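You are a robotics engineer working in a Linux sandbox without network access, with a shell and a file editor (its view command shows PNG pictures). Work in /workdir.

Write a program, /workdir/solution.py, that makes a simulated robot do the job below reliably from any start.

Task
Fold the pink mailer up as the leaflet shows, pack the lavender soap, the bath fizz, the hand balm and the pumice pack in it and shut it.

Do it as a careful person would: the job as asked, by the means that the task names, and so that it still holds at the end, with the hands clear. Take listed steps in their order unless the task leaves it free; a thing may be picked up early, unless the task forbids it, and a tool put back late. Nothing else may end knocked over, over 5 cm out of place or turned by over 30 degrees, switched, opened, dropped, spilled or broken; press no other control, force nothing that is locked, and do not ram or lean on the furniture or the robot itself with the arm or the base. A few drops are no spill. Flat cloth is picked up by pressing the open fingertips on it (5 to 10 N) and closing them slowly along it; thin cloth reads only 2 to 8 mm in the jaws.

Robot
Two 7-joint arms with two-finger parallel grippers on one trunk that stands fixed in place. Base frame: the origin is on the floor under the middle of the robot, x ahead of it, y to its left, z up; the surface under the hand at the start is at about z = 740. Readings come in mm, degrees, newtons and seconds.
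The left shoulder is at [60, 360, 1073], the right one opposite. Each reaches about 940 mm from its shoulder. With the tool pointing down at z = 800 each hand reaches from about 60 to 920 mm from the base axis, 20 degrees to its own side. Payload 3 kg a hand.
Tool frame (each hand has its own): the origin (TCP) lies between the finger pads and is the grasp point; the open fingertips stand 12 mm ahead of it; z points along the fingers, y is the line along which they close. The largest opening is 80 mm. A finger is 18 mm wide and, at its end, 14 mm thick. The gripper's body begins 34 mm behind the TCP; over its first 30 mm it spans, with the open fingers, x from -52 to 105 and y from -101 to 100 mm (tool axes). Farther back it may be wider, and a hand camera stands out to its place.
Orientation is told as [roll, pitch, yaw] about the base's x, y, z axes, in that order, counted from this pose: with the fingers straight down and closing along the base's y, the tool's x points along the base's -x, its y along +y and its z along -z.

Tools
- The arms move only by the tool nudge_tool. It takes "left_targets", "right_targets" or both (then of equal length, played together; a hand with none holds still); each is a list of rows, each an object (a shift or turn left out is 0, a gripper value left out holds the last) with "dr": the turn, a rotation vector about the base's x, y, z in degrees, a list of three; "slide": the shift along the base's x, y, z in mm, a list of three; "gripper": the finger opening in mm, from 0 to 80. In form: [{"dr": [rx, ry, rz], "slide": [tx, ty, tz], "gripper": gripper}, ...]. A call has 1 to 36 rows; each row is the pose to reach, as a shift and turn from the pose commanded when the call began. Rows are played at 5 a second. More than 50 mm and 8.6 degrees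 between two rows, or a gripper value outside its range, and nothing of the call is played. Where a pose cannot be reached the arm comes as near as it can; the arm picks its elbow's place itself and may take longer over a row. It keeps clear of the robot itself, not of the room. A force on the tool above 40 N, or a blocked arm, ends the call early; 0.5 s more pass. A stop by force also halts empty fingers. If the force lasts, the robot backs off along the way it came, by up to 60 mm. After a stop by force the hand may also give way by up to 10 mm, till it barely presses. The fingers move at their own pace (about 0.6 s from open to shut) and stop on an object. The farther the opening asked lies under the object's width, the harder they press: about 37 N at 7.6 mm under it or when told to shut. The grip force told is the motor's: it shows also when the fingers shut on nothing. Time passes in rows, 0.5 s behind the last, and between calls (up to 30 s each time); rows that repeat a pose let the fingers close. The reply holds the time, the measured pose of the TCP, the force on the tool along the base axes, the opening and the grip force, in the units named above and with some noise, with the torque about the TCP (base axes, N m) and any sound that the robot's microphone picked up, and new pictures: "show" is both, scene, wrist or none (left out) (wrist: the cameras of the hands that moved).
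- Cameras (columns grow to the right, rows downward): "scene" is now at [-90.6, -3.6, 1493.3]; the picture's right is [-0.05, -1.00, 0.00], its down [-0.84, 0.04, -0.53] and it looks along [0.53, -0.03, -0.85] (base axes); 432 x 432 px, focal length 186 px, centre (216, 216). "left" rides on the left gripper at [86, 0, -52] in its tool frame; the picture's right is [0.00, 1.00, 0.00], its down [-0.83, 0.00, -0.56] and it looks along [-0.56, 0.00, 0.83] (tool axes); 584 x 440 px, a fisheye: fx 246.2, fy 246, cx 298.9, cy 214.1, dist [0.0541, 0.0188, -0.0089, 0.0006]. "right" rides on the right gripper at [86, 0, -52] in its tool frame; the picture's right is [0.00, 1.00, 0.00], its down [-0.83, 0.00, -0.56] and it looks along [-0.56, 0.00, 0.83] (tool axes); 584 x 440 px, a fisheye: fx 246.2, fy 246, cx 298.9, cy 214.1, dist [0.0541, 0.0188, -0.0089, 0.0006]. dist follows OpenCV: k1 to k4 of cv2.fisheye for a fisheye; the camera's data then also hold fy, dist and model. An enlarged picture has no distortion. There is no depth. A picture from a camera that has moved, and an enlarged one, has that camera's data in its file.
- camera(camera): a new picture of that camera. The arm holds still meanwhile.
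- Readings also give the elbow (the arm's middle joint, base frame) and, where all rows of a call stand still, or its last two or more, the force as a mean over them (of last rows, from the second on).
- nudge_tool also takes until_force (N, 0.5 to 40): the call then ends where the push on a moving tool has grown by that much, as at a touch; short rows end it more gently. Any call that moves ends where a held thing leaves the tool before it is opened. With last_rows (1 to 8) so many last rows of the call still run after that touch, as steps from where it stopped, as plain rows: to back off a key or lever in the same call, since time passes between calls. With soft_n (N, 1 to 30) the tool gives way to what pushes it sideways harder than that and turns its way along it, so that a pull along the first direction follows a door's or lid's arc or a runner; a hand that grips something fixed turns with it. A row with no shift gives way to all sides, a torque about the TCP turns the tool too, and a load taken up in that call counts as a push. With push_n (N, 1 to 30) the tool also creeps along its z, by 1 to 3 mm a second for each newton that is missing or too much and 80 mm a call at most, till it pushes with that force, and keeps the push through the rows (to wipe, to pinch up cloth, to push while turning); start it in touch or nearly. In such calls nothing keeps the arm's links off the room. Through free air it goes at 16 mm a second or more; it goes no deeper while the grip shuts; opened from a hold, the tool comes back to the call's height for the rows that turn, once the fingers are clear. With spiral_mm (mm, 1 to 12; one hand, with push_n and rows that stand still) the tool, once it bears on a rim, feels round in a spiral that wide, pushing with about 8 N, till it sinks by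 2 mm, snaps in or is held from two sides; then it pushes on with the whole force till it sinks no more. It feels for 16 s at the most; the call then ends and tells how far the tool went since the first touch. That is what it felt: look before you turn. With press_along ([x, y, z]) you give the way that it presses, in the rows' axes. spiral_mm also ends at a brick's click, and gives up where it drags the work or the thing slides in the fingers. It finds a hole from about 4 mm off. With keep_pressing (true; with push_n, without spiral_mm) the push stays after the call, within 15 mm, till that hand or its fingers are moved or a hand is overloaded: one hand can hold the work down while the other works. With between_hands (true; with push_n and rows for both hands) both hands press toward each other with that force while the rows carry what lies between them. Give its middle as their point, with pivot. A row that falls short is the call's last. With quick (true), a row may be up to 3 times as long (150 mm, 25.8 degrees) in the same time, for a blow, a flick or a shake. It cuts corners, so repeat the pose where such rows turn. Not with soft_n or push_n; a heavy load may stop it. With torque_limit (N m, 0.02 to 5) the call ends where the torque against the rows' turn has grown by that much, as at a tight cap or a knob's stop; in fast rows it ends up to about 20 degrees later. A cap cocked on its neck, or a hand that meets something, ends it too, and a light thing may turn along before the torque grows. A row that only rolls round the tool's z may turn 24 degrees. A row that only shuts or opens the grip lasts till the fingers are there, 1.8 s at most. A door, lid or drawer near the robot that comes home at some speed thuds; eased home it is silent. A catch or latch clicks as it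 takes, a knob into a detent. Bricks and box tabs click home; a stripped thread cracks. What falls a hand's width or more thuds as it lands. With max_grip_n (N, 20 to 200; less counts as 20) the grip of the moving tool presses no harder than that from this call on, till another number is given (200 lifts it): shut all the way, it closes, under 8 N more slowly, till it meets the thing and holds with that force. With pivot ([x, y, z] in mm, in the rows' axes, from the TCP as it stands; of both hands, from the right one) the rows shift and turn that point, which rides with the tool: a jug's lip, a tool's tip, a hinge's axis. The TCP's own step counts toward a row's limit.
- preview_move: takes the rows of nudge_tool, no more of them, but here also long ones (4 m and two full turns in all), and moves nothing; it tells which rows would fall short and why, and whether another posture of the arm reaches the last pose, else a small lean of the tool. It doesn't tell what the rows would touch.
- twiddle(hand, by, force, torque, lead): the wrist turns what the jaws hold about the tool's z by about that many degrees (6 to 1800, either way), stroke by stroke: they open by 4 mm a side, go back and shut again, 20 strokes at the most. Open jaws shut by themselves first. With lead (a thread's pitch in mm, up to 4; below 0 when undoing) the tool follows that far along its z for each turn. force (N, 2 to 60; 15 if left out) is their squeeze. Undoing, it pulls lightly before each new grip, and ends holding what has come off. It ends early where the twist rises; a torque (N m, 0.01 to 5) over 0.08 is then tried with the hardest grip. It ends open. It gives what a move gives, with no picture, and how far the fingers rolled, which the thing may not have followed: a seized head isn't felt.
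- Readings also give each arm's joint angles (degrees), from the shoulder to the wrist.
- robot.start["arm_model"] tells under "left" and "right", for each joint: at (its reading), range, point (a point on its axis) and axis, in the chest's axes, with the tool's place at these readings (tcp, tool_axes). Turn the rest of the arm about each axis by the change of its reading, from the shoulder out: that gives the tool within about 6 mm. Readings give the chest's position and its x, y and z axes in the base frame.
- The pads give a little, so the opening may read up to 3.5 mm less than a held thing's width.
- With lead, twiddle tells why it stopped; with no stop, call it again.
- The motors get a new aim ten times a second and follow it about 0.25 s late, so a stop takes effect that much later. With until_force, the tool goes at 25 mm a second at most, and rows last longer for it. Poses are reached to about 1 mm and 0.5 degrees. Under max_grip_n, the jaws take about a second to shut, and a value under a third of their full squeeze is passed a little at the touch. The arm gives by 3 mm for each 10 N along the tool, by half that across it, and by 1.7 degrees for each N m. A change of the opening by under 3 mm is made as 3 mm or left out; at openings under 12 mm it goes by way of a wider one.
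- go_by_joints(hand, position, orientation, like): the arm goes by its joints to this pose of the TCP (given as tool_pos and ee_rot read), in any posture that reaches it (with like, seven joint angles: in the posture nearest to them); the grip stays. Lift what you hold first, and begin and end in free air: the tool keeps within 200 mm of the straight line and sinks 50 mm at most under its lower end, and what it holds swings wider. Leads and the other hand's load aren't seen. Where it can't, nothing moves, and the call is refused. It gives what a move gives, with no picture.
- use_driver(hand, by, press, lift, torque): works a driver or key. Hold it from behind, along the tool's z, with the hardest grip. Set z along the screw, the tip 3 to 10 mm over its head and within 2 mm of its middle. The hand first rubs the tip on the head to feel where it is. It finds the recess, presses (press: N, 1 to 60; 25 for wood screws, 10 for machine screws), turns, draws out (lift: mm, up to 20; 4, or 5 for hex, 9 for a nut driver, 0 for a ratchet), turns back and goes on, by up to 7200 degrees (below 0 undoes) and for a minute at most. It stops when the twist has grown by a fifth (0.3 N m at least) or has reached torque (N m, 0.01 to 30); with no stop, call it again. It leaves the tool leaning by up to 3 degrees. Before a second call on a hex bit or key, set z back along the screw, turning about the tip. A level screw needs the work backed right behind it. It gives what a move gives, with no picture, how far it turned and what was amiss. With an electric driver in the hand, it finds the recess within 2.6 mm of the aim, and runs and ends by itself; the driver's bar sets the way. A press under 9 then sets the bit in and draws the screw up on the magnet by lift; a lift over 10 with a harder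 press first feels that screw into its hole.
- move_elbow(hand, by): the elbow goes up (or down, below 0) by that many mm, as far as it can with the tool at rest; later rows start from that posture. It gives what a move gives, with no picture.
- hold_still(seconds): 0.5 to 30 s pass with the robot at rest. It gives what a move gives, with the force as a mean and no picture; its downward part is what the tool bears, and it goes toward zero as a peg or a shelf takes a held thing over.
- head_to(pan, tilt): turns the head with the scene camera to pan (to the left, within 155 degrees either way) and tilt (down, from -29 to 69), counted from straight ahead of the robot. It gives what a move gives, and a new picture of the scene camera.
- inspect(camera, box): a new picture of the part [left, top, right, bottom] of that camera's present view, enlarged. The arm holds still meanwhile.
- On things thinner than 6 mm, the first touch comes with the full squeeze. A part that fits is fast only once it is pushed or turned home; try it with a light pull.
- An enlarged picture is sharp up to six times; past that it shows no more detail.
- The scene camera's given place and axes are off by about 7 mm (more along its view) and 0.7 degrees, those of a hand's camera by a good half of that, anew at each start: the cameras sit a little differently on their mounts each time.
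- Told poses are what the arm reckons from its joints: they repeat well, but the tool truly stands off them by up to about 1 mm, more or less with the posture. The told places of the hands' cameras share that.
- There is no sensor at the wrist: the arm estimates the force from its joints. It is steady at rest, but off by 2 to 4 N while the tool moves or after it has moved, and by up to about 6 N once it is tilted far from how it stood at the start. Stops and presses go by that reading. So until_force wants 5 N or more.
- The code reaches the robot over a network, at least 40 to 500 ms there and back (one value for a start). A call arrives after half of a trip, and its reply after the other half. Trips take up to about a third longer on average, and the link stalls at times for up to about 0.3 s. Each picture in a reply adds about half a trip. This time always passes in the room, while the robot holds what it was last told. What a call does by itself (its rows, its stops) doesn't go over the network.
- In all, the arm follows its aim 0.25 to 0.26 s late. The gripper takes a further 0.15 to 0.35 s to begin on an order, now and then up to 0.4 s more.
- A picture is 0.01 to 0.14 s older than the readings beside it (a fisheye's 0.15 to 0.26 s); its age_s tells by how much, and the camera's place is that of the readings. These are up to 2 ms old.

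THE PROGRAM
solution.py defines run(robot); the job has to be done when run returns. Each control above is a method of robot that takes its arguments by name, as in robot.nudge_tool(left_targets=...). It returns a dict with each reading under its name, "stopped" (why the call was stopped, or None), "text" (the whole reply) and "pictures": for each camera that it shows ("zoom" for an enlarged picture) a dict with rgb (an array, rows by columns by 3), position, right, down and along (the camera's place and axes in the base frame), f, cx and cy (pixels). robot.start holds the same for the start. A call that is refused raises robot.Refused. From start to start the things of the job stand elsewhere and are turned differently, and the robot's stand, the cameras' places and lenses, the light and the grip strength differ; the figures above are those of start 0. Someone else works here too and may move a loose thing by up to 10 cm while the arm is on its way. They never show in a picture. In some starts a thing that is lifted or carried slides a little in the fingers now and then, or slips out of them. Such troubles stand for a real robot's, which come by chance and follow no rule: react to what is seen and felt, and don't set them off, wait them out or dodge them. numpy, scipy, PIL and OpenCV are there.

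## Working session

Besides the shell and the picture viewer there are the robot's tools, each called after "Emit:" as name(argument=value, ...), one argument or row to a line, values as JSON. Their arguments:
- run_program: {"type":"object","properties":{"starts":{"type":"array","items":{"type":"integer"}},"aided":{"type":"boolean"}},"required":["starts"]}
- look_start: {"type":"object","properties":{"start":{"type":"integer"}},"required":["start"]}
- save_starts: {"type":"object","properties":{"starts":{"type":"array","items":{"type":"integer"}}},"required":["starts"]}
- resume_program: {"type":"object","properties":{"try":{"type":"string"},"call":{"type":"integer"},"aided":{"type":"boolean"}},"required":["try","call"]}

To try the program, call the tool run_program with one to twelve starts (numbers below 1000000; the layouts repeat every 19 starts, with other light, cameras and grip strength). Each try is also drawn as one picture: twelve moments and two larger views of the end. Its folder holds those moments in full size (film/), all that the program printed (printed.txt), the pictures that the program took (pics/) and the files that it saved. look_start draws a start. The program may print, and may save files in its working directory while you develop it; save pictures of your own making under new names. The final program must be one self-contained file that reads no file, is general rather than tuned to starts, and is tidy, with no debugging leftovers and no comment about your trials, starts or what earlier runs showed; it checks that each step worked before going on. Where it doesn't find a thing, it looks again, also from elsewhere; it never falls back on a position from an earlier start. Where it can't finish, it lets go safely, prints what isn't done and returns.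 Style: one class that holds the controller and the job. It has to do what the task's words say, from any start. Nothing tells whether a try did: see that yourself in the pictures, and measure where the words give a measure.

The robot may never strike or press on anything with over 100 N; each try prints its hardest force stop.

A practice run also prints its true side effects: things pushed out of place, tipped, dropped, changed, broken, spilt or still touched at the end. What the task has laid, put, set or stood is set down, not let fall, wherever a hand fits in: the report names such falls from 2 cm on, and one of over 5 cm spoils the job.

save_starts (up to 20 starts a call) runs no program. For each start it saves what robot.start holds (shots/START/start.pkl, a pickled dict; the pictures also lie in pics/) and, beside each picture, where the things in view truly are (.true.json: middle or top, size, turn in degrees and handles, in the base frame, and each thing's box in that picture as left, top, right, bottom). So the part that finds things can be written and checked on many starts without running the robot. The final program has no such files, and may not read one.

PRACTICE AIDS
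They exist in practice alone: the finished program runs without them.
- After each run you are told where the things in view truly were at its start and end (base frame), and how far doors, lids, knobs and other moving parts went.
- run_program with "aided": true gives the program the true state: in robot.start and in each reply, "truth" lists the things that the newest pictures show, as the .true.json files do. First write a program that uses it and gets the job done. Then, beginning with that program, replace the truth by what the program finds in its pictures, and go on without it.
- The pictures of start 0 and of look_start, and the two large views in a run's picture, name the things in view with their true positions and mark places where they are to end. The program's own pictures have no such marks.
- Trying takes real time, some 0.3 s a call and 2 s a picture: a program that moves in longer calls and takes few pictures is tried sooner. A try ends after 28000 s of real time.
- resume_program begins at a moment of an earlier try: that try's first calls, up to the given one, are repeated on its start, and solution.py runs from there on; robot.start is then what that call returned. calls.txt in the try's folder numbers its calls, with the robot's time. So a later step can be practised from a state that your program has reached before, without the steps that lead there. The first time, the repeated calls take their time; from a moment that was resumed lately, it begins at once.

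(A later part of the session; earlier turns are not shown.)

```bash
cd /workdir; cat src/d_job.py | sed -n 320,600p; cat src/z_dev.py
```

```text
    def fold_front_ear(self):
        hand = self.worker
        self.steady_front()
        self.expect('front ear' + self.end, 60, 50)
        self.move(hand, (one_finger(131, -80, 150), 80), one_finger(131, -80, 22))
        self.push_ear(ear_sweep(-1, 22, 0, [*((angle, 36) for angle in range(0, 106, 15)),
                                            (120, 30), (135, 26), (150, 28), (160, 35), (166, 43)]))
        self.move(hand, *ear_sweep(-1, 22, 0, [(angle, 38) for angle in range(155, 70, -20)]),
                  one_finger(135, -25, 22), one_finger(150, -25, 100), step=25)
        self.check_ear('front ear' + self.end)

    def fold_back_ear(self):
        """Hooks the ear out from under the wing with the hand lying low, then folds it far over."""
        def low(x, y, z, gap):
            return pointing((x, y - gap / 2, z), (-cos(30), 0, -sin(30)), UP), gap

        def sweep(*stations):
            return [frame(.6 * slack * Y_AXIS) @ pose for pose in ear_sweep(1, 26, 20, stations)]

        hand = self.worker
        self.steady_front()
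        slack = np.clip(90 - self.folds['back'], 0, 25)
        self.expect('back', self.folds['back'], 8)
        self.expect('back ear' + self.end, 60, 50)
        self.move(hand, *(low(x, 62 + .8 * slack, z, 80) for x, z in ((200, 70), (190, 26), (130, 26))))
        self.move(hand, low(128, 42, 26, 80), low(120, 25, 26, 60), low(106, 19, 26, 44), low(92, 18, 26, 40), step=12)
        self.move(hand, low(135, 18, 26, 40), low(190, 18, 70, 40), one_finger(150, 10, 120, 10))
        self.move(hand, (one_finger(150, 18, 90, 20), 80), one_finger(150, 22 + 1.3 * slack, 26, 20))
        self.push_ear(sweep((55, 34), (75, 33), (90, 32), (105, 31), (120, 31), (135, 32), (150, 34)))
        self.wait(3)
        self.move(hand, *sweep(*((angle, 33) for angle in (130, 110, 90, 72))),
                  one_finger(135, 18, 26, 20), one_finger(150, 10, 100, 20), step=25)
        self.check_ear('back ear' + self.end)

    def take_lid(self):
        back, lid = self.folds['back'], self.folds['lid']
        self.move(self.holder, (on_front(190, x=-150), 56), *(on_lid(back, lid, out) for out in (70, 15, 0)))
        self.pinch(self.holder, 'lid')

    def steady_lid(self):
        """Holds the lid, and the back wall with it, upright."""
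        if self.held == 'front wall':
            self.free_front()
            self.glance()
        if not self.held:
            self.take_lid()
            self.move(self.holder, on_lid(90, 5), on_lid(90, 5), on_lid(90, 5, down=3), on_lid(90, -4, down=3), step=15)
            self.expect('back', 90, 6)
            self.expect('lid', -3, 6)
            self.glance()

    def free_lid(self):
        self.move(self.holder, on_lid(90, -1))
        self.grip(self.holder, 56)
        self.held = None
        self.move(self.holder, on_lid(90, -1, 70))
        self.elbow_up(self.holder)
        self.move(self.holder, on_front(195, x=-190))

    def lift_side(self, pivot, tip):
        """Tips the mailer about its far end, so that a finger gets under the side flap, and raises that."""
        holder, worker, held = self.holder, self.worker, self.local(self.aim[self.holder])

        def tipped(angle):
            return frame(.4 * angle * UP) @ about((-pivot, 0, 0), Y_AXIS, -angle) @ held

        self.together({holder: [tipped(tip)] * 2, worker: [at_side(250, 120, 45), at_side(240, 54, 45)]})
        self.move(worker, at_side(196, 54, 45))
        self.together({holder: [tipped(10), tipped(5), held],
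                       worker: [at_side(196, 57, 45), at_side(190, 62, 45), at_side(178, 66, 42)]}, step=15)
        self.move(worker, at_side(149, 88, 25), at_side(116, 97, 8), at_side(100, 96, 0, 26), at_side(82, 92, 0, 50), step=14)
        self.move(worker, at_side(55, 76, 0, 50), at_side(55, 46, 0, 50, 0), step=14)

    def raise_side(self, pivot, tip):
        """Gets the side's outer wall upright, with the inner one rolled over it and both between the fingers."""
        end = self.end
        curled = self.folds.get('top' + end, 0) + self.folds.get('inner' + end, 0) > 70
        self.other_shapes = [{'outer' + end: (outer, 25), 'top' + end: (top, 6), 'inner' + end: (inner, 25),
                              'front': (84, 6), 'back': (82, 10), 'lid': (-2, 8)}
                             for outer, top, inner in ((50, 50, 65), (45, 20, 25), (20, 0, 0))]
        for name in ('front ear', 'back ear', 'outer', 'top', 'inner'):
            self.expect(name + end, 90)
        if not curled:
            return self.lift_side(pivot, tip)
        self.move(self.worker, at_side(130, 160, 25, 80, 0), at_side(88, 130, 25, 80, 0), at_side(88, 76, 25, 80, 0))
        self.move(self.worker, at_side(68, 70, 25, 66, 0), at_side(58, 62, 25, 52, 0), at_side(55, 46, 0, 50, 0), step=8)

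    def latch_side(self):
        """Rolls the inner wall down, pinches it to the outer one and presses till its tab clicks home.

        A tight pinch guides the tab well but hinders the press, so several are tried.
        """
        def astride(x, z, gap=0):
            return pointing((x, -10, z)), gap

        hand, self.clicks, seated = self.worker, 0, 15.1
        self.move(hand, at_side(62, 31, 0, 40, 0), at_side(74, 22, 0, 27, 0), step=7)
        self.move(hand, astride(93, 15, 26), astride(93, 15.5, 10), astride(94, 16.5), *[astride(95, 17.5)] * 2,
                  step=3, max_grip_n=200)
        need(self.reply[hand + '_width'] > 5, 'the side is not between the fingers')
        for gap, depth in ((0, 7), (0, 5), (9.7, 6), (0, 6), (10.5, 6), (0, 5)):
            if gap:
                self.move(hand, *[astride(95, 17.5, 14)] * 2, *[astride(95, 17.5, gap)] * 3)
            self.move(hand, astride(95, 17.5, gap), *[astride(95, depth, gap)] * 3, step=2.5, max_grip_n=20)
            self.move(hand, *[astride(95, depth, 16)] * 3)
            self.move(hand, *[astride(95, 9, 16)] * 2, step=2.5)
            if self.clicks and self.tip_height(hand) < seated:
                break
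            seated += .6 * bool(self.clicks)
            self.move(hand, astride(95, 17, 16), astride(95, 17), *[astride(95, 18)] * 3, step=4, max_grip_n=200)
        self.move(hand, astride(95, 17, 30), astride(95, 25, 30), astride(95, 75, 30), pointing((100, -25, 110)))

    def check_side(self):
        """A side that isn't latched springs open."""
        self.expect('front', 88.5)
        self.expect('back', 90)
        self.expect('lid', -2, 8)
        self.home()
        self.look()
        need(self.latched(), 'the side has sprung open')

    def latched(self):
        return self.folds.get('outer' + self.end, 0) > 78

    def first_side(self):
        if not self.latched():
            self.steady_lid()
            self.raise_side(143, 15)
            self.move(self.holder, on_lid(90, 4), on_lid(90, 4, down=2))
            self.latch_side()
            self.free_lid()
            self.check_side()
        self.mirror(-self.sign)

    def second_side(self):
        if not self.latched():
            self.take_front()
            self.raise_side(100, 17)
            self.latch_side()
            self.free_front()
            self.check_side()

    # The lid

    def squeeze_wing(self, opening):
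        """Sweeps a wing round with the rear finger, and squeezes it against the lid."""
        hand, squeezing = self.worker, about((86.9, 51.6, 0), UP, 4) @ on_wing(58, 51.6)
        self.expect('wing' + self.end, 65, 60)
        self.move(hand, (on_wing(200, 107.6, 150), 44), on_wing(150, 107.6), on_wing(115, 107.6))
        self.move(hand, on_wing(115, 59.6), on_wing(104, 49.6), on_wing(88, 48.6), on_wing(58, 48.6), step=14)
        self.move(hand, (on_wing(58, 48.6), 24), (squeezing, opening), squeezing, squeezing)

    def free_wing(self):
        self.move(self.worker, (on_wing(58, 48.6), 44), *(on_wing(x, 46.6) for x in (60, 80, 104)),
                  on_wing(150, 46.6, 130), on_wing(190, 46.6, 190))

    def bend_tuck(self):
        def finger(x, y, z):
            return pointing((x, y, z), (sin(20), 0, -cos(20)), -X_AXIS)

        def behind(angle):
            y, z = 51.6 - 47 * sin(angle) + HALF * cos(angle), 160.5 + 47 * cos(angle) + HALF * sin(angle)
            return finger(25, y + 14 * np.clip(5 * cos(angle), -1, 1), z)

        hand = self.holder
        self.move(hand, (finger(-150, 50, 250), 0), finger(25, 86, 245), finger(25, 80, 207))
        self.move(hand, *map(behind, [*range(0, 106, 15), 112]), step=15)
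        self.move(hand, *map(behind, (95, 75, 55)), finger(10, 25, 240), finger(-120, 25, 250))

    def fold_flaps(self):
        """Creases the wings and the tuck; the first wing, kept in the grip, steadies the lid meanwhile."""
        self.mirror(1)
        self.expect('tuck', 55)
        self.take_lid()
        self.move(self.holder, on_lid(90, 0))
        self.squeeze_wing(0)
        self.free_lid()
        self.mirror(-1)
        self.squeeze_wing(8)
        self.wait(2)
        self.free_wing()
        self.mirror(1)
        self.bend_tuck()
        self.free_wing()
        self.home()
        self.look()
        need(min(self.folds['wing+'], self.folds['wing-']) > 80, 'a wing has sprung back')
        for angle in range(0, 31, 3):
            need(np.count_nonzero(self.sharpness('tuck', angle) > .35) < 45, 'the tuck has sprung back')

    def tuck_in(self):
        """Leads the lid down with one finger and curls the tuck in with the other; the second hand backs the box."""
        def curling(lid, tuck, tilt, gap, radius=30, lift=0):
            slope = lid + tuck
            y = 51.6 - 99.7 * sin(lid) - radius * sin(slope) + HALF * cos(slope)
            z = 59.2 + 99.7 * cos(lid) + radius * cos(slope) + HALF * sin(slope) + lift
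            z += 14 * cos(slope) / sin(slope) if slope < 90 + tilt else 0
            return pointing((-30, y, z), (0, sin(tilt), -cos(tilt)), -X_AXIS, (0, -gap / 2, 12)), gap

        def backing(y, z=48, x=10, tilt=38):
            return leaning(x, y, z, tilt, -1, (-9, 0, 12)), 80

        hand, backer = self.holder, self.worker
        self.expect('wing+', 100)
        self.expect('wing-', 100)
        self.expect('lid', 45, 50)
        self.expect('tuck', 65, 30)
        self.together({hand: [curling(-3, 54, 0, 60, 20, 50), curling(-3, 54, 0, 60, 20, 10)],
                       backer: [backing(70, 200, 260, 10), backing(75, 110, 230)]})
        self.move(hand, curling(-3, 54, 0, 60, 20), curling(5, 66, 0, 60, 24), curling(13, 76, 0, 60, 28), step=8)
        self.move(hand, curling(22, 85, 0, 56), curling(30, 92, 0, 50), step=8)
        self.move(hand, curling(38, 96, 8, 42), step=8)
        self.move(backer, backing(75, 52, 150), backing(70, 50), backing(58), backing(51), step=25)
        self.move(hand, curling(45, 104, 10, 40), curling(51, 115, 12, 38, 32), step=5)
        self.move(hand, curling(58, 115, 19, 38, 32), curling(62, 113, 23, 38, 32), step=5)
        self.move(hand, curling(68, 107, 29, 40, 29), step=5)
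        self.move(backer, backing(70, 50), backing(85, 70, 200), step=25)

    def shut(self):
        def on_top(lid, tilt, down=0):
            y, z = 51.6 - 76 * sin(lid) + HALF * cos(lid), 59.2 + 76 * cos(lid) + HALF * sin(lid) - down
            return pointing((-30, y, z), (0, sin(tilt), -cos(tilt)), -X_AXIS, (0, 29, 12)), 58

        self.mirror(1)
        hand = self.holder
        if self.folds['lid'] < 66:
            need(self.folds['lid'] < 20, 'the tuck is outside the box')
            self.tuck_in()
        else:
            self.move(hand, on_top(68, 28, -80))
        self.move(hand, on_top(68, 28), on_top(68, 28), on_top(74, 20), on_top(81, 10), on_top(87, 0), step=6, until_force=25)
        self.move(hand, on_top(90, 0, 8), step=2, until_force=20)
        self.wait(3)
        pressed_to = self.tip_height(hand)
        self.rise(hand, 60, step=10)
        self.home()
        self.expect('lid', 70, 25)
        self.expect('tuck', 88)
        self.look()
        need(pressed_to < 60.5 and self.folds['lid'] > 78, 'the lid is not down')

    # The whole job

    def insist(self, what, step, tries=5):
        """Tries a step a few times. Each step starts and ends with the mailer freshly seen."""
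        for attempt in range(tries):
            try:
                if attempt and self.place.any():
                    self.look()
                step()
                return True
            except (RuntimeError, self.robot.Refused) as trouble:
                print(f'Could not {what}: {trouble}')
                self.let_go()
        return False

    def steps_of_job(self):
        return [('find the mailer', self.take_stock),
                ('put the gifts aside', self.clear_table, 14),
                ('lay the card out', self.lay_out),
                ('raise the front and back walls', self.raise_walls),
                ('turn the mailer round', self.turn_round),
                ('fold in the first front ear', self.fold_front_ear),
                ('fold in the first back ear', self.fold_back_ear),
                ('fold up the first side', self.first_side),
                ('fold in the second front ear', self.fold_front_ear),
                ('fold in the second back ear', self.fold_back_ear),
                ('fold up the second side', self.second_side),
                *((f'pack the {name}', partial(self.pack, name), 10) for name in GIFTS),
                ('crease the wings and the tuck', self.fold_flaps),
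                ('shut the lid', self.shut)]

    def run(self):
        steps = self.steps_of_job()
        while steps and self.insist(*steps[0]):
            del steps[0]
        print('Not done: ' + '; '.join(step[0] for step in steps) if steps else 'The mailer is folded, packed and shut.')


def run(robot):
    MailerPacker(robot).run()


# ---- development only ----
import pickle, sys, base64, time
TN={'front wall':'front','back wall':'back','lid':'lid','tuck flap':'tuck'}
for a_,b_ in (('left','-'),('right','+')):
    TN.update({a_+' outer wall':'outer'+b_,a_+' wall top':'top'+b_,a_+' inner wall':'inner'+b_,a_+' front ear':'front ear'+b_,a_+' back ear':'back ear'+b_,a_+' lid wing':'wing'+b_})
SHORT={'base':'B'}|{n:(''.join(w[0] for w in n.split())+n[-1] if ' ' in n else n[:2]+n[-1] if n[-1] in '+-' else n[:2]) for n in NAMES[1:]}
def true_state(t):
    folds={TN[k]:v['now'] for k,v in t.items() if k in TN}; m=t.get('pink mailer')
    if m is None: return None,folds
    c=np.array(m['centre'][:2],float); yaws=[]
    for n,a in (('front wall',0),('back wall',0),('lid',0),('left outer wall',90),('right outer wall',90)):
        if n in t: ax=t[n]['axis']; yaws.append((np.degrees(np.arctan2(ax[1],ax[0]))+a-m['yaw']+90)%180-90)
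    yaw=m['yaw']+(np.clip(np.mean(yaws),-.5,.5) if yaws else 0); R=turn(UP,yaw)[:2,:2]; cs=[c]
    for n,p in {'back wall':(0,51.6),'front wall':(0,-51.6),'left outer wall':(-98.3,0),'right outer wall':(98.3,0)}.items():
        if n in t: cs.append(t[n]['pivot'][:2]-R@p)
    return np.array([*np.mean(cs,0),yaw]),folds
def ints(v): return '['+' '.join('%.0f'%x for x in v)+']'
class Proxy:
    def __init__(s,robot): s.r=robot; s.start=robot.start; s.Refused=robot.Refused; s.calls=0; s.truth={}; s.pics=[]; s.t=0; s.notes=[]
    def __getattr__(s,n):
        def call(**k):
            s.calls+=1; r=getattr(s.r,n)(**k); t={x['name'].replace('pink mailer ',''):x for x in r.get('truth',[])}
            if n in('camera','inspect','head_to'): s.truth.update(t); s.pics+=[(k.get('camera','scene'),p) for p in r['pictures'].values()]
            else: s.truth=t; s.pics=[]; s.t=r.get('time',s.t)
            if n=='move_elbow': log('  elbow',k['hand'],ints(r[k['hand']+'_joint angles']),r['stopped'],[l for l in r['text'].split('\n') if not l.startswith(('time','left_','right_','chest','head pan','left joints allow','right joints allow','stops so far'))])
            if n=='go_by_joints': log('  tidied',k['hand'],ints(r[k['hand']+'_joint angles']),r['stopped'] or '',*[l for l in r['text'].split('\n') if not l.startswith(('time','left_','right_','chest','head pan','left joints allow','right joints allow','stops so far'))])
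            return r
        return call
LOG=open('log.txt','w',buffering=1)
def log(*a): print(*a,file=LOG)
def both(*a): log(*a); sys.stdout.write(' '.join(map(str,a))+'\n')
def packed_pics(pics): return [(c,dict(p,rgb=cv2.imencode('.png',p['rgb'])[1])) for c,p in pics]
STATE=('mounts','trust','beige','gifts','place','folds','doubt','other_shapes','sign','held','edge','leaflet')
HELP=False; RESUME=None
class Dev(MailerPacker):
    n=0
    def where(s):
        f=sys._getframe(2)
        while f.f_code.co_name in('send','play','together','move','rise','grip','pinch','stand','feel_table','hold_down','fit','look','glance','touch','release','<lambda>'): f=f.f_back
        return '%s:%d'%(f.f_code.co_name,f.f_lineno)
    def state(s): return pickle.loads(pickle.dumps({k:getattr(s,k) for k in STATE if hasattr(s,k)}))
    def send(s,rows,options):
        try: return super().send(rows,options)
        finally:
            tp,tf=true_state(s.robot.truth); R=turn(UP,s.place[2]); out='%3d t%.0f %s'%(s.robot.calls,s.robot.t,s.where())
            for h in rows:
                tip=moved(s.local(s.pose(h)),(0,0,12)); out+=' %s[%.0f %.0f %.1f] F%s w%.1f'%(h[0].upper(),*tip,ints(R.T@s.reply[h+'_wrist_force']*[s.sign,1,1]),s.reply[h+'_width'])
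                q=s.reply[h+'_joint angles']
                if abs(q[2])>70 or s.where().startswith('pin_front'): out+=' q'+ints(q[:3])
            if tp is not None:
                m=s.robot.truth['pink mailer']; out+=' box'+ints([*(R.T[:2,:2]@(tp-s.place)[:2]*[s.sign,1]),m['centre'][2]-741,wrap(tp[2]-s.place[2])*s.sign])
            out+=' '+' '.join('%s%.0f'%(SHORT[k]+'=',v) for k,v in tf.items() if abs(v)>2.5 and not(abs(v-90)<2.5 and k[-1] in'+-' and 'wing' not in k))
            note=[l for l in s.reply['text'].split('\n') if not l.startswith(('time','left_','right_','chest','head pan','left joints allow','right joints allow','stops so far'))]
            note=' | '.join(note); log(out,'TOUCH' if 'as was asked' in note else ('NOTE '+note[:260] if note else ''))
            if note and 'as was asked' not in note and note!='heard: click': log('    q',ints(s.reply['left_joint angles']),ints(s.reply['right_joint angles']))
    def fit(s,reach,least,learn):
        prior=s.state(); s.robot.pics=[]; t0=time.process_time(); ok=super().fit(reach,least,learn); tp,tf=true_state(s.robot.truth); s.n+=1; w=s.where()
        pickle.dump(dict(prior=prior,args=(reach,least,learn),truth=s.robot.truth,pics=packed_pics(s.robot.pics),where=w),open('f%02d_%s.pkl'%(s.n,w.split(':')[0]),'wb'))
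        out='# f%02d %s ok=%d seen %.2f n%d cpu%.1f at%s'%(s.n,w,ok,s.seen(),len(s.hits),time.process_time()-t0,ints(s.place)); bad=not ok
        if tp is not None:
            e=s.place-tp; e[2]=wrap(e[2]); out+=' err[%.1f %.1f %.1f]'%tuple(e); bad|=(np.abs(e)>((9,9,3) if learn else (5,5,3))).any()
        out+=' '+' '.join('%s=%.0f/%s(%.1f)'%(SHORT[k],s.folds[k],'%.0f'%tf[k] if k in tf else '?',s.seen(k)) for k in prior['doubt'])
        wrong=[k for k in prior['doubt'] if k in tf and abs(tf[k]-s.folds[k])>12 and 'ear' not in k]
        if HELP and tp is not None and (bad or wrong) and (ok or s.place.any()) and np.linalg.norm((tp-prior['place'])[:2])<reach*1.5:
            s.place=s.place-e; s.folds.update({k:tf[k] for k in prior['doubt'] if k in tf}); s.doubt={k:min(d,6) for k,d in s.doubt.items()}; ok=True; both(out,'HELPED')
        else: log(out)
        return ok
    def spot(s,views,name):
        g=super().spot(views,name); t=s.robot.truth.get(name)
        log('  spot',name,None if g is None else ints(g),'' if t is None else 'true'+ints([*t['centre'],t['yaw'],t.get('tilt',0)]))
        return g
    def packed(s,name):
        ok=super().packed(name); t=s.robot.truth.get(name); tp,_=true_state(s.robot.truth)
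        log('  packed',name,ok,'' if t is None or tp is None else ints([*moved(np.linalg.inv(on_table(*tp)),t['centre']),(t['yaw']-tp[2])%180-90,t.get('tilt',0)])); return ok
    def survey(s):
        super().survey(); log('edge',s.edge,'leaflet',ints(s.leaflet.ravel()))
    def route(s):
        r=super().route(); log('route',r[0],ints(r[1][0]),ints(r[1][6]),ints(r[1][-1])); return r
    def insist(s,what,step,*a):
        k=[w[0] for w in MailerPacker.steps_of_job(s)].index(what); pickle.dump(dict(s.state(),step=k,call=s.robot.calls),open('s%02d.pkl'%k,'wb'))
        log('== %d %s call %d t=%.0f'%(k,what,s.robot.calls,s.robot.t))
        def logged():
            try: step()
            except Exception as e: log('!! FAILED',what,repr(e)); raise
        return super().insist(what,logged,*a)
    def steps_of_job(s):
        steps=super().steps_of_job()
        if RESUME:
            st=pickle.loads(base64.b64decode(RESUME)); s.__dict__.update({k:st[k] for k in STATE if k in st}); s.mirror(s.sign); s.scene=s.snap('scene'); steps=steps[st['step']:]
        return steps[:LAST] if not RESUME else steps
LAST=99
def run(robot):
    p=Proxy(robot); Dev(p).run(); log('== end call %d t=%.0f'%(p.calls,p.t)); print('t=%.0f'%p.t)
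```

```bash
cd /workdir; cat src/c_see.py
```

```text
    # Seeing

    def view(self, camera, picture):
        """A picture with its colours taken against the table's, and a map of how pink each pixel is."""
        view = dict(picture, camera=camera, error=self.mounts[camera],
                    axes=np.array([picture[k] for k in ('right', 'down', 'along')]))
        view['colour'] = chroma(cv2.GaussianBlur(picture['rgb'], (0, 0), .6))
        if camera not in self.beige:
            table = sample(view['colour'], project(view, plane(np.arange(430, 650, 4), np.arange(-520, 520, 4))), 9)
            table = table[table[..., 2] < 9]
            table = table[table[:, 1] < np.percentile(table[:, 1], 20) + .06]
            self.beige[camera] = np.median(table, 0)
        view['colour'] -= self.beige[camera]
        red, blue = view['colour'][..., 0], view['colour'][..., 1]
        view['pink'] = np.clip(red / .17, 0, 1) * np.clip((blue + .12) / .08, 0, 1) * np.clip((.5 - blue) / .1, 0, 1)
        return view

    def snap(self, camera):
        return self.view(camera, self.robot.camera(camera=camera)['pictures'][camera])

    def zoom(self, points, margin=9):
        """The scene camera's enlarged view of these points."""
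        pixels, size = project(self.scene, points), len(self.scene['rgb'])
        half = min(np.ptp(pixels, axis=0).max() / 2 + margin, size / 2)
        centre = np.clip((pixels.min(0) + pixels.max(0)) / 2, half, size - half)
        box = [int(v) for v in (*(centre - half), *(centre + half))]
        return self.view('scene', self.robot.inspect(camera='scene', box=box)['pictures']['zoom'])

    def edges(self, view, frames, which=slice(None)):
        """The card's edges that this view should show as a step from pink to something else."""
        eye, M = eye_of(view), frames[EDGE_PANEL[which]]
        points = np.einsum('nij,nj->ni', M[:, :3, :3], EDGE_POINT[which]) + M[:, :3, 3]
        way, face = np.einsum('nij,nj->ni', M[:, :3, :3], EDGE_WAY[which]), M[:, :3, 2]
        out, sight = np.cross(way, face), unit(eye - points)
        facing, edge_on = (face * sight).sum(1), (out * sight).sum(1)
        points = points + HALF * np.sign(facing)[:, None] * face
        across = unit(np.cross(way, sight)) * np.sign(facing)[:, None]
        hidden, beyond = first_hit(frames, eye, np.r_[points, points + 5 * across]).reshape(2, -1)
        cut_face = EDGE_CUT[which] & (edge_on > .3) & (beyond > -3)
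        points += HALF * (~EDGE_CUT[which])[:, None] * out
        pixels = project(view, points)
        slope = np.stack([project(view, points + axis) - pixels for axis in np.eye(3)], -1)
        along = unit(np.einsum('nij,nj->ni', slope, way))
        normal = along[:, ::-1] * [1, -1]
        size = (np.einsum('nij,nj->ni', slope, across) * normal).sum(1)
        normal *= np.sign(size)[:, None]
        pixels += view['error'][6] * normal
        centre = (view['cx'], view['cy'])
        framed = (pixels > 4).all(1) & (pixels < np.array(view['pink'].shape[::-1]) - 5).all(1)
        if view['camera'] != 'scene':
            framed &= (np.linalg.norm(pixels - centre, axis=1) < 285) & (pixels[:, 1] < 370)
        keep = framed & (hidden > -2) & (np.abs(facing) > .2) & (cut_face | np.isinf(beyond))
        return dict(panel=EDGE_PANEL[which][keep], points=points[keep], pixels=pixels[keep], along=along[keep],
                    normal=normal[keep], size=np.abs(size[keep]), rate=np.einsum('ni,nij->nj', normal, slope)[keep])

    def steps(self, view, edges, reach):
        """How sharply the pink ends at each whole pixel within reach across each edge."""
        offsets = (np.arange(-reach - 2, reach + 3)[:, None, None] * edges['normal'][:, None, None]
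                   + np.array([-2, 0, 2])[:, None] * edges['along'][:, None, None])
        if not len(offsets):
            return np.zeros((0, 2 * reach + 1))
        pink = sample(view['pink'], edges['pixels'][:, None, None] + offsets, np.nan).mean(2)
        return np.nan_to_num(np.clip(pink[:, 1:-3] - pink[:, 3:-1] + .3 * (pink[:, :-4] - pink[:, 4:]), 0, None))

    def place_rates(self, edges):
        """Pixels that each edge moves across itself for a unit of the mailer's x, y and yaw."""
        arm = edges['points'][:, :2] - self.place[:2]
        rate = edges['rate']
        return np.c_[rate[:, :2], np.radians(rate[:, 1] * arm[:, 0] - rate[:, 0] * arm[:, 1])]

    def hunt(self, view):
        """Finds the mailer anywhere on the table by its pink outline in the scene camera."""
        xs, ys, eye = np.arange(60, 1000, 4.), np.arange(-640, 640, 4.), eye_of(view)
        pink = np.nan_to_num(sample(view['pink'], project(view, plane(xs, ys)), np.nan), nan=.4) - .4
        best = -np.inf
        for yaw in range(-180, 180, 4):
            shadow = np.zeros((241, 241), np.uint8)
            for M, (_, outline, _) in zip(unfold((*self.place[:2], yaw), self.folds), PANELS.values()):
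                corners = moved(M, outline) - eye
                corners = eye[:2] + corners[:, :2] * (TABLE - eye[2]) / corners[:, 2:] - self.place[:2]
                cv2.fillConvexPoly(shadow, np.round(corners[:, ::-1] / 4 + 120).astype(np.int32), 1)
            score = cv2.filter2D(pink, -1, shadow.astype(np.float32), borderType=cv2.BORDER_CONSTANT)
            if score.max() > best:
                row, column = np.unravel_index(score.argmax(), score.shape)
                best, found = score.max(), np.array([xs[row], ys[column], yaw])
        self.place = found

    def slide(self, reach):
        """Shifts and turns the mailer's place, within reach, to where its surer edges fit best."""
        frames = unfold(self.place, self.folds)
        unsure = [k for name, doubt in self.doubt.items() if doubt > 8 for k in carried_by(name)]
        span = np.linspace(-1, 1, 15)
        grid = np.stack(np.meshgrid(span, span, span / 3), -1).reshape(-1, 3) * reach
        score = -.01 * np.linalg.norm(grid * [1, 1, 3], axis=1)
        for view in self.views:
            edges = self.edges(view, frames, ~np.isin(EDGE_PANEL, unsure))
            pixels = int(3 * reach) + 4
            steps = maximum_filter1d(np.minimum(self.steps(view, edges, pixels), .8), int(reach / 8) * 2 + 3)
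            steps = cv2.blur(steps, (3, 1)) if len(steps) else steps
            index = np.round(self.place_rates(edges) @ grid.T + pixels).astype(int)
            score += np.take_along_axis(steps, np.clip(index, 0, 2 * pixels), 1).sum(0)
        self.place = self.place + grid[score.argmax()]

    def sharpness(self, name, angle):
        """How sharply the last pictures show each edge that a hinge carries, were it at this angle."""
        frames, which = unfold(self.place, {**self.folds, name: angle}), np.isin(EDGE_PANEL, carried_by(name))
        return np.concatenate([self.steps(view, self.edges(view, frames, which), 2).max(1) for view in self.views])

    def swing(self, name, doubt):
        """Turns one hinge, within the doubt, to where the edges that it carries fit best."""
        angles = self.folds.get(name, 0) + np.linspace(-doubt, doubt, int(doubt / 2) * 2 + 1)
        self.folds[name] = max(angles, key=lambda angle: (np.minimum(self.sharpness(name, angle), .8) - .15).sum())

    def refine(self, learn):
        """Least squares on the place, the doubtful hinges and, with learn, the cameras' mounts."""
        names, count = list(self.doubt), 3 + len(self.doubt)
        prior = np.zeros((count + 21, count + 21))
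        prior[:count, :count] = np.diag(1 / np.r_[30, 30, 10, list(self.doubt.values())] ** 2)
        prior[count:, count:] = self.trust if learn else np.eye(21) * 1e8
        change = np.zeros(count + 21)
        for reach in (12, 12, 8, 5, 3, 3, 3) if learn else (5, 4, 3, 3):
            frames, normal, pull, hits = unfold(self.place, self.folds), prior.copy(), -prior @ change, []
            for view in self.views:
                edges = self.edges(view, frames)
                steps, offsets = self.steps(view, edges, reach + 1), np.arange(-reach, reach + 1)
                peak = (steps[:, 1:-1] * np.exp(-.5 * (offsets / reach) ** 2)).argmax(1)
                before, top, after = (steps[np.arange(len(peak)), peak + k] for k in range(3))
                gap = offsets[peak] + np.clip((after - before) / np.maximum(4 * top - 2 * (before + after), 1e-3), -.5, .5)
                rates = np.zeros((len(gap), count + 21))
                rates[:, :3] = self.place_rates(edges)
                for k, name in enumerate(names):
                    a, b = moved(frames[NAMES.index(name)], PANELS[name][1][:2])
                    speed = np.radians(np.cross(unit(b - a), edges['points'] - a))
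                    rates[:, 3 + k] = (speed * edges['rate']).sum(1) * np.isin(edges['panel'], carried_by(name))
                first, ray = count + 7 * list(self.mounts).index(view['camera']), edges['points'] - eye_of(view)
                rates[:, first:first + 3] = -edges['rate'] @ view['axes'].T
                rates[:, first + 3:first + 6] = np.cross(ray, edges['rate']) @ view['axes'].T / 1000
                rates[:, first + 6] = 1
                spread = np.hypot(.6, .7 * edges['size'])
                weight = (top > .35) / (1 + (gap / (spread * max(reach / 3, 1))) ** 2) ** 2 / spread ** 2
                mount = rates[:, first:first + 7] * WOBBLE[view['camera']]
                weighted = np.c_[rates, gap] * weight[:, None]
                weighted -= (mount * weight[:, None]) @ np.linalg.solve(np.eye(7) + mount.T @ (mount * weight[:, None]), mount.T @ weighted)
                normal += rates.T @ weighted[:, :-1]
                pull += rates.T @ weighted[:, -1]
                hits.append(np.c_[edges['panel'], (top > .35) & (np.abs(gap) < 1.7 * spread)])
            step = np.linalg.solve(normal, pull)
            change += step
            self.place = self.place + step[:3]
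            self.folds.update({name: self.folds.get(name, 0) + step[3 + k] for k, name in enumerate(names)})
            for error, delta in zip(self.mounts.values(), step[count:].reshape(3, 7)):
                error += delta
        if learn:
            self.trust = np.linalg.inv(np.linalg.inv(normal)[count:, count:])
        self.hits = np.concatenate(hits)

    def belief(self):
        return self.place, dict(self.folds), dict(self.doubt), self.trust, np.array(list(self.mounts.values()))

    def adopt(self, place, folds, doubt, trust, errors):
        self.place, self.folds, self.doubt, self.trust = place, dict(folds), dict(doubt), trust
        for error, value in zip(self.mounts.values(), errors):
            error[:] = value

    def fit(self, reach, least, learn):
        """Fits the card to fresh pictures, in the shape expected or in one that a mishap may have left.

        If too few of its edges show, all stays as it was.
        """
        corners = [moved(M, outline) for M, (_, outline, _) in zip(unfold(self.place, self.folds), PANELS.values())]
        self.views = [self.zoom(np.concatenate(corners))] + [self.snap(hand) for hand in SIDE]
        before, fits = self.belief(), []
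        for shape in [{}] + self.other_shapes:
            for name, angle_and_doubt in shape.items():
                self.expect(name, *angle_and_doubt)
            self.slide(reach)
            for name, doubt in self.doubt.items():
                if doubt > 4:
                    self.swing(name, doubt)
            self.refine(learn)
            fits.append((self.seen(), self.hits, self.belief()))
            self.adopt(*before)
            if fits[0][0] > .66:
                break
        share, self.hits, found = max(fits, key=lambda fit: fit[0])
        if share > least:
            self.adopt(*found)
            self.doubt, self.other_shapes = {name: min(doubt, 6) for name, doubt in self.doubt.items()}, []
        return share > least

    def seen(self, *names):
        """The share of these panels' expected edges (of all, with no name) that the last fit found."""
        hits = self.hits[np.isin(self.hits[:, 0], [NAMES.index(name) for name in names or NAMES]), 1]
        return hits.sum() / (len(hits) + 4)

    def expect(self, name, angle, doubt=0):
        """Notes where a hinge should now stand, and by how much the next look may correct that."""
        self.folds[name] = angle
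        doubts = {**self.doubt, name: doubt}
        self.doubt = {name: doubts[name] for name in NAMES if doubts.get(name)}

    def look(self, learn=False):
        """With the hands at home: finds the mailer near where it was, else anywhere, else from elsewhere."""
        least = .55 if learn else .48
        if self.place.any() and self.fit(28, least, learn):
            return
        for lookout in LOOKOUTS:
            self.stand(lookout)
            self.hunt(self.snap('scene'))
            if self.fit(20, least, learn):
                return self.home()
        raise RuntimeError('the mailer is not to be seen')

    def glance(self, learn=False):
        """With the hands at work, and hiding part of it: corrects the mailer's place a little."""
        need(self.fit(14, .5 if learn else .25, learn), 'the mailer is not where it should be')

    def coloured(self, view, name):
        """Which pixels have this gift's colour."""
        _, _, hue, strength = GIFTS[name]
        along, across = np.moveaxis(view['colour'][..., :2] @ turn(UP, hue)[:2, :2], -1, 0)
        mask = ((along > strength) & (np.abs(across) < .4 * along)).astype(np.uint8)
        return cv2.morphologyEx(cv2.morphologyEx(mask, cv2.MORPH_CLOSE, np.ones((3, 3))), cv2.MORPH_OPEN, np.ones((2, 2)))

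    def spot(self, views, name):
        """A gift's x, y and yaw on the table, from the view in which it best has its size; else None."""
        length, width = GIFTS[name][:2]
        found = []
        for view in views:
            mask, eye = self.coloured(view, name), eye_of(view)
            for blob in sorted(cv2.findContours(mask, cv2.RETR_EXTERNAL, cv2.CHAIN_APPROX_NONE)[0], key=len)[-4:]:
                pixels = blob[:, 0].astype(float)
                rays = rays_of(view, pixels)
                whole = (pixels > 1).all() and (pixels < np.array(mask.shape[::-1]) - 2).all()
                if not whole or len(blob) < 20 or rays[:, 2].max() > -.15:
                    continue
                foot, top = (cv2.convexHull((eye + rays * (z - eye[2]) / rays[:, 2:])[:, :2].astype(np.float32))
                             for z in (TABLE, TABLE + GIFT_HEIGHT))
                area, both = cv2.intersectConvexConvex(foot, top)
                if area > .5 * length * width:
                    (x, y), (a, b), yaw = cv2.minAreaRect(both)
                    found.append((max(abs(max(a, b) - length), abs(min(a, b) - width)), x, y, yaw + 90 * (a < b)))
        return np.array(min(found)[1:]) if found and min(found)[0] < 12 else None

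    def find_gifts(self, *names):
        for lookout in LOOKOUTS:
            self.stand(lookout)
            views = [self.zoom(plane((380, 800), (40 * side, 540 * side)).reshape(-1, 3)) for side in SIDE.values()]
            views += [self.snap(hand) for hand in SIDE]
            for name in set(names) - set(self.gifts):
                found = self.spot(views, name)
                if found is not None:
                    self.gifts[name] = found
            if set(names) <= set(self.gifts):
                return self.home() if lookout != LOOKOUTS[0] else None
        raise RuntimeError(' and '.join(sorted(set(names) - set(self.gifts))) + ' not found')

    def survey(self):
        """Finds the table's near edge and the line on which the leaflet stands."""
        xs, ys = np.arange(150, 1050, 4.), np.arange(-600, 600, 4.)
        red, blue, light = np.moveaxis(sample(self.scene['colour'], project(self.scene, plane(xs, ys)), 9), -1, 0)
        table = (np.hypot(red, blue) < .09) & (light > -.45)
        white = (red < .06) & (blue > .07) & (blue < .35) & (light > -.25)
        self.edge = xs[np.argmax(np.convolve(table[:, 50:-50].mean(1) > .3, np.ones(8), 'valid') == 8)]
        likely, best = np.outer((xs > self.edge + 330) & (xs < self.edge + 680), np.abs(ys) < 250), -np.inf
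        for angle in range(-30, 31, 2):
            M = cv2.getRotationMatrix2D((150, 160), angle, 1)
            paper, wood, there = (cv2.blur(cv2.warpAffine(mask.astype(np.float32), M, mask.shape[::-1]), size)
                                  for mask, size in ((white, (101, 5)), (table, (101, 5)), (likely, (1, 1))))
            score = paper[5:] * (wood[:-5] + .5 - paper[:-5]) * there[5:]
            if score.max() > best:
                best, (row, column) = score.max(), np.unravel_index(score.argmax(), score.shape)
                ends = cv2.invertAffineTransform(M) @ [[column - 54, column + 54], [row + 2.5] * 2, [1, 1]]
                self.leaflet = np.c_[xs[0] + 4 * ends[1], ys[0] + 4 * ends[0]]

    def room(self, points):
        """How far these points stay clear of the leaflet."""
        a, b = self.leaflet
        way, offset = unit(b - a), np.asarray(points)[..., :2] - a
        ahead, along = offset @ (-way[1], way[0]), offset @ way
        aside = np.maximum(-along, along - np.linalg.norm(b - a))
        return np.where((ahead > 0) & (aside > 0), np.hypot(ahead, aside), np.maximum(ahead, aside))
```

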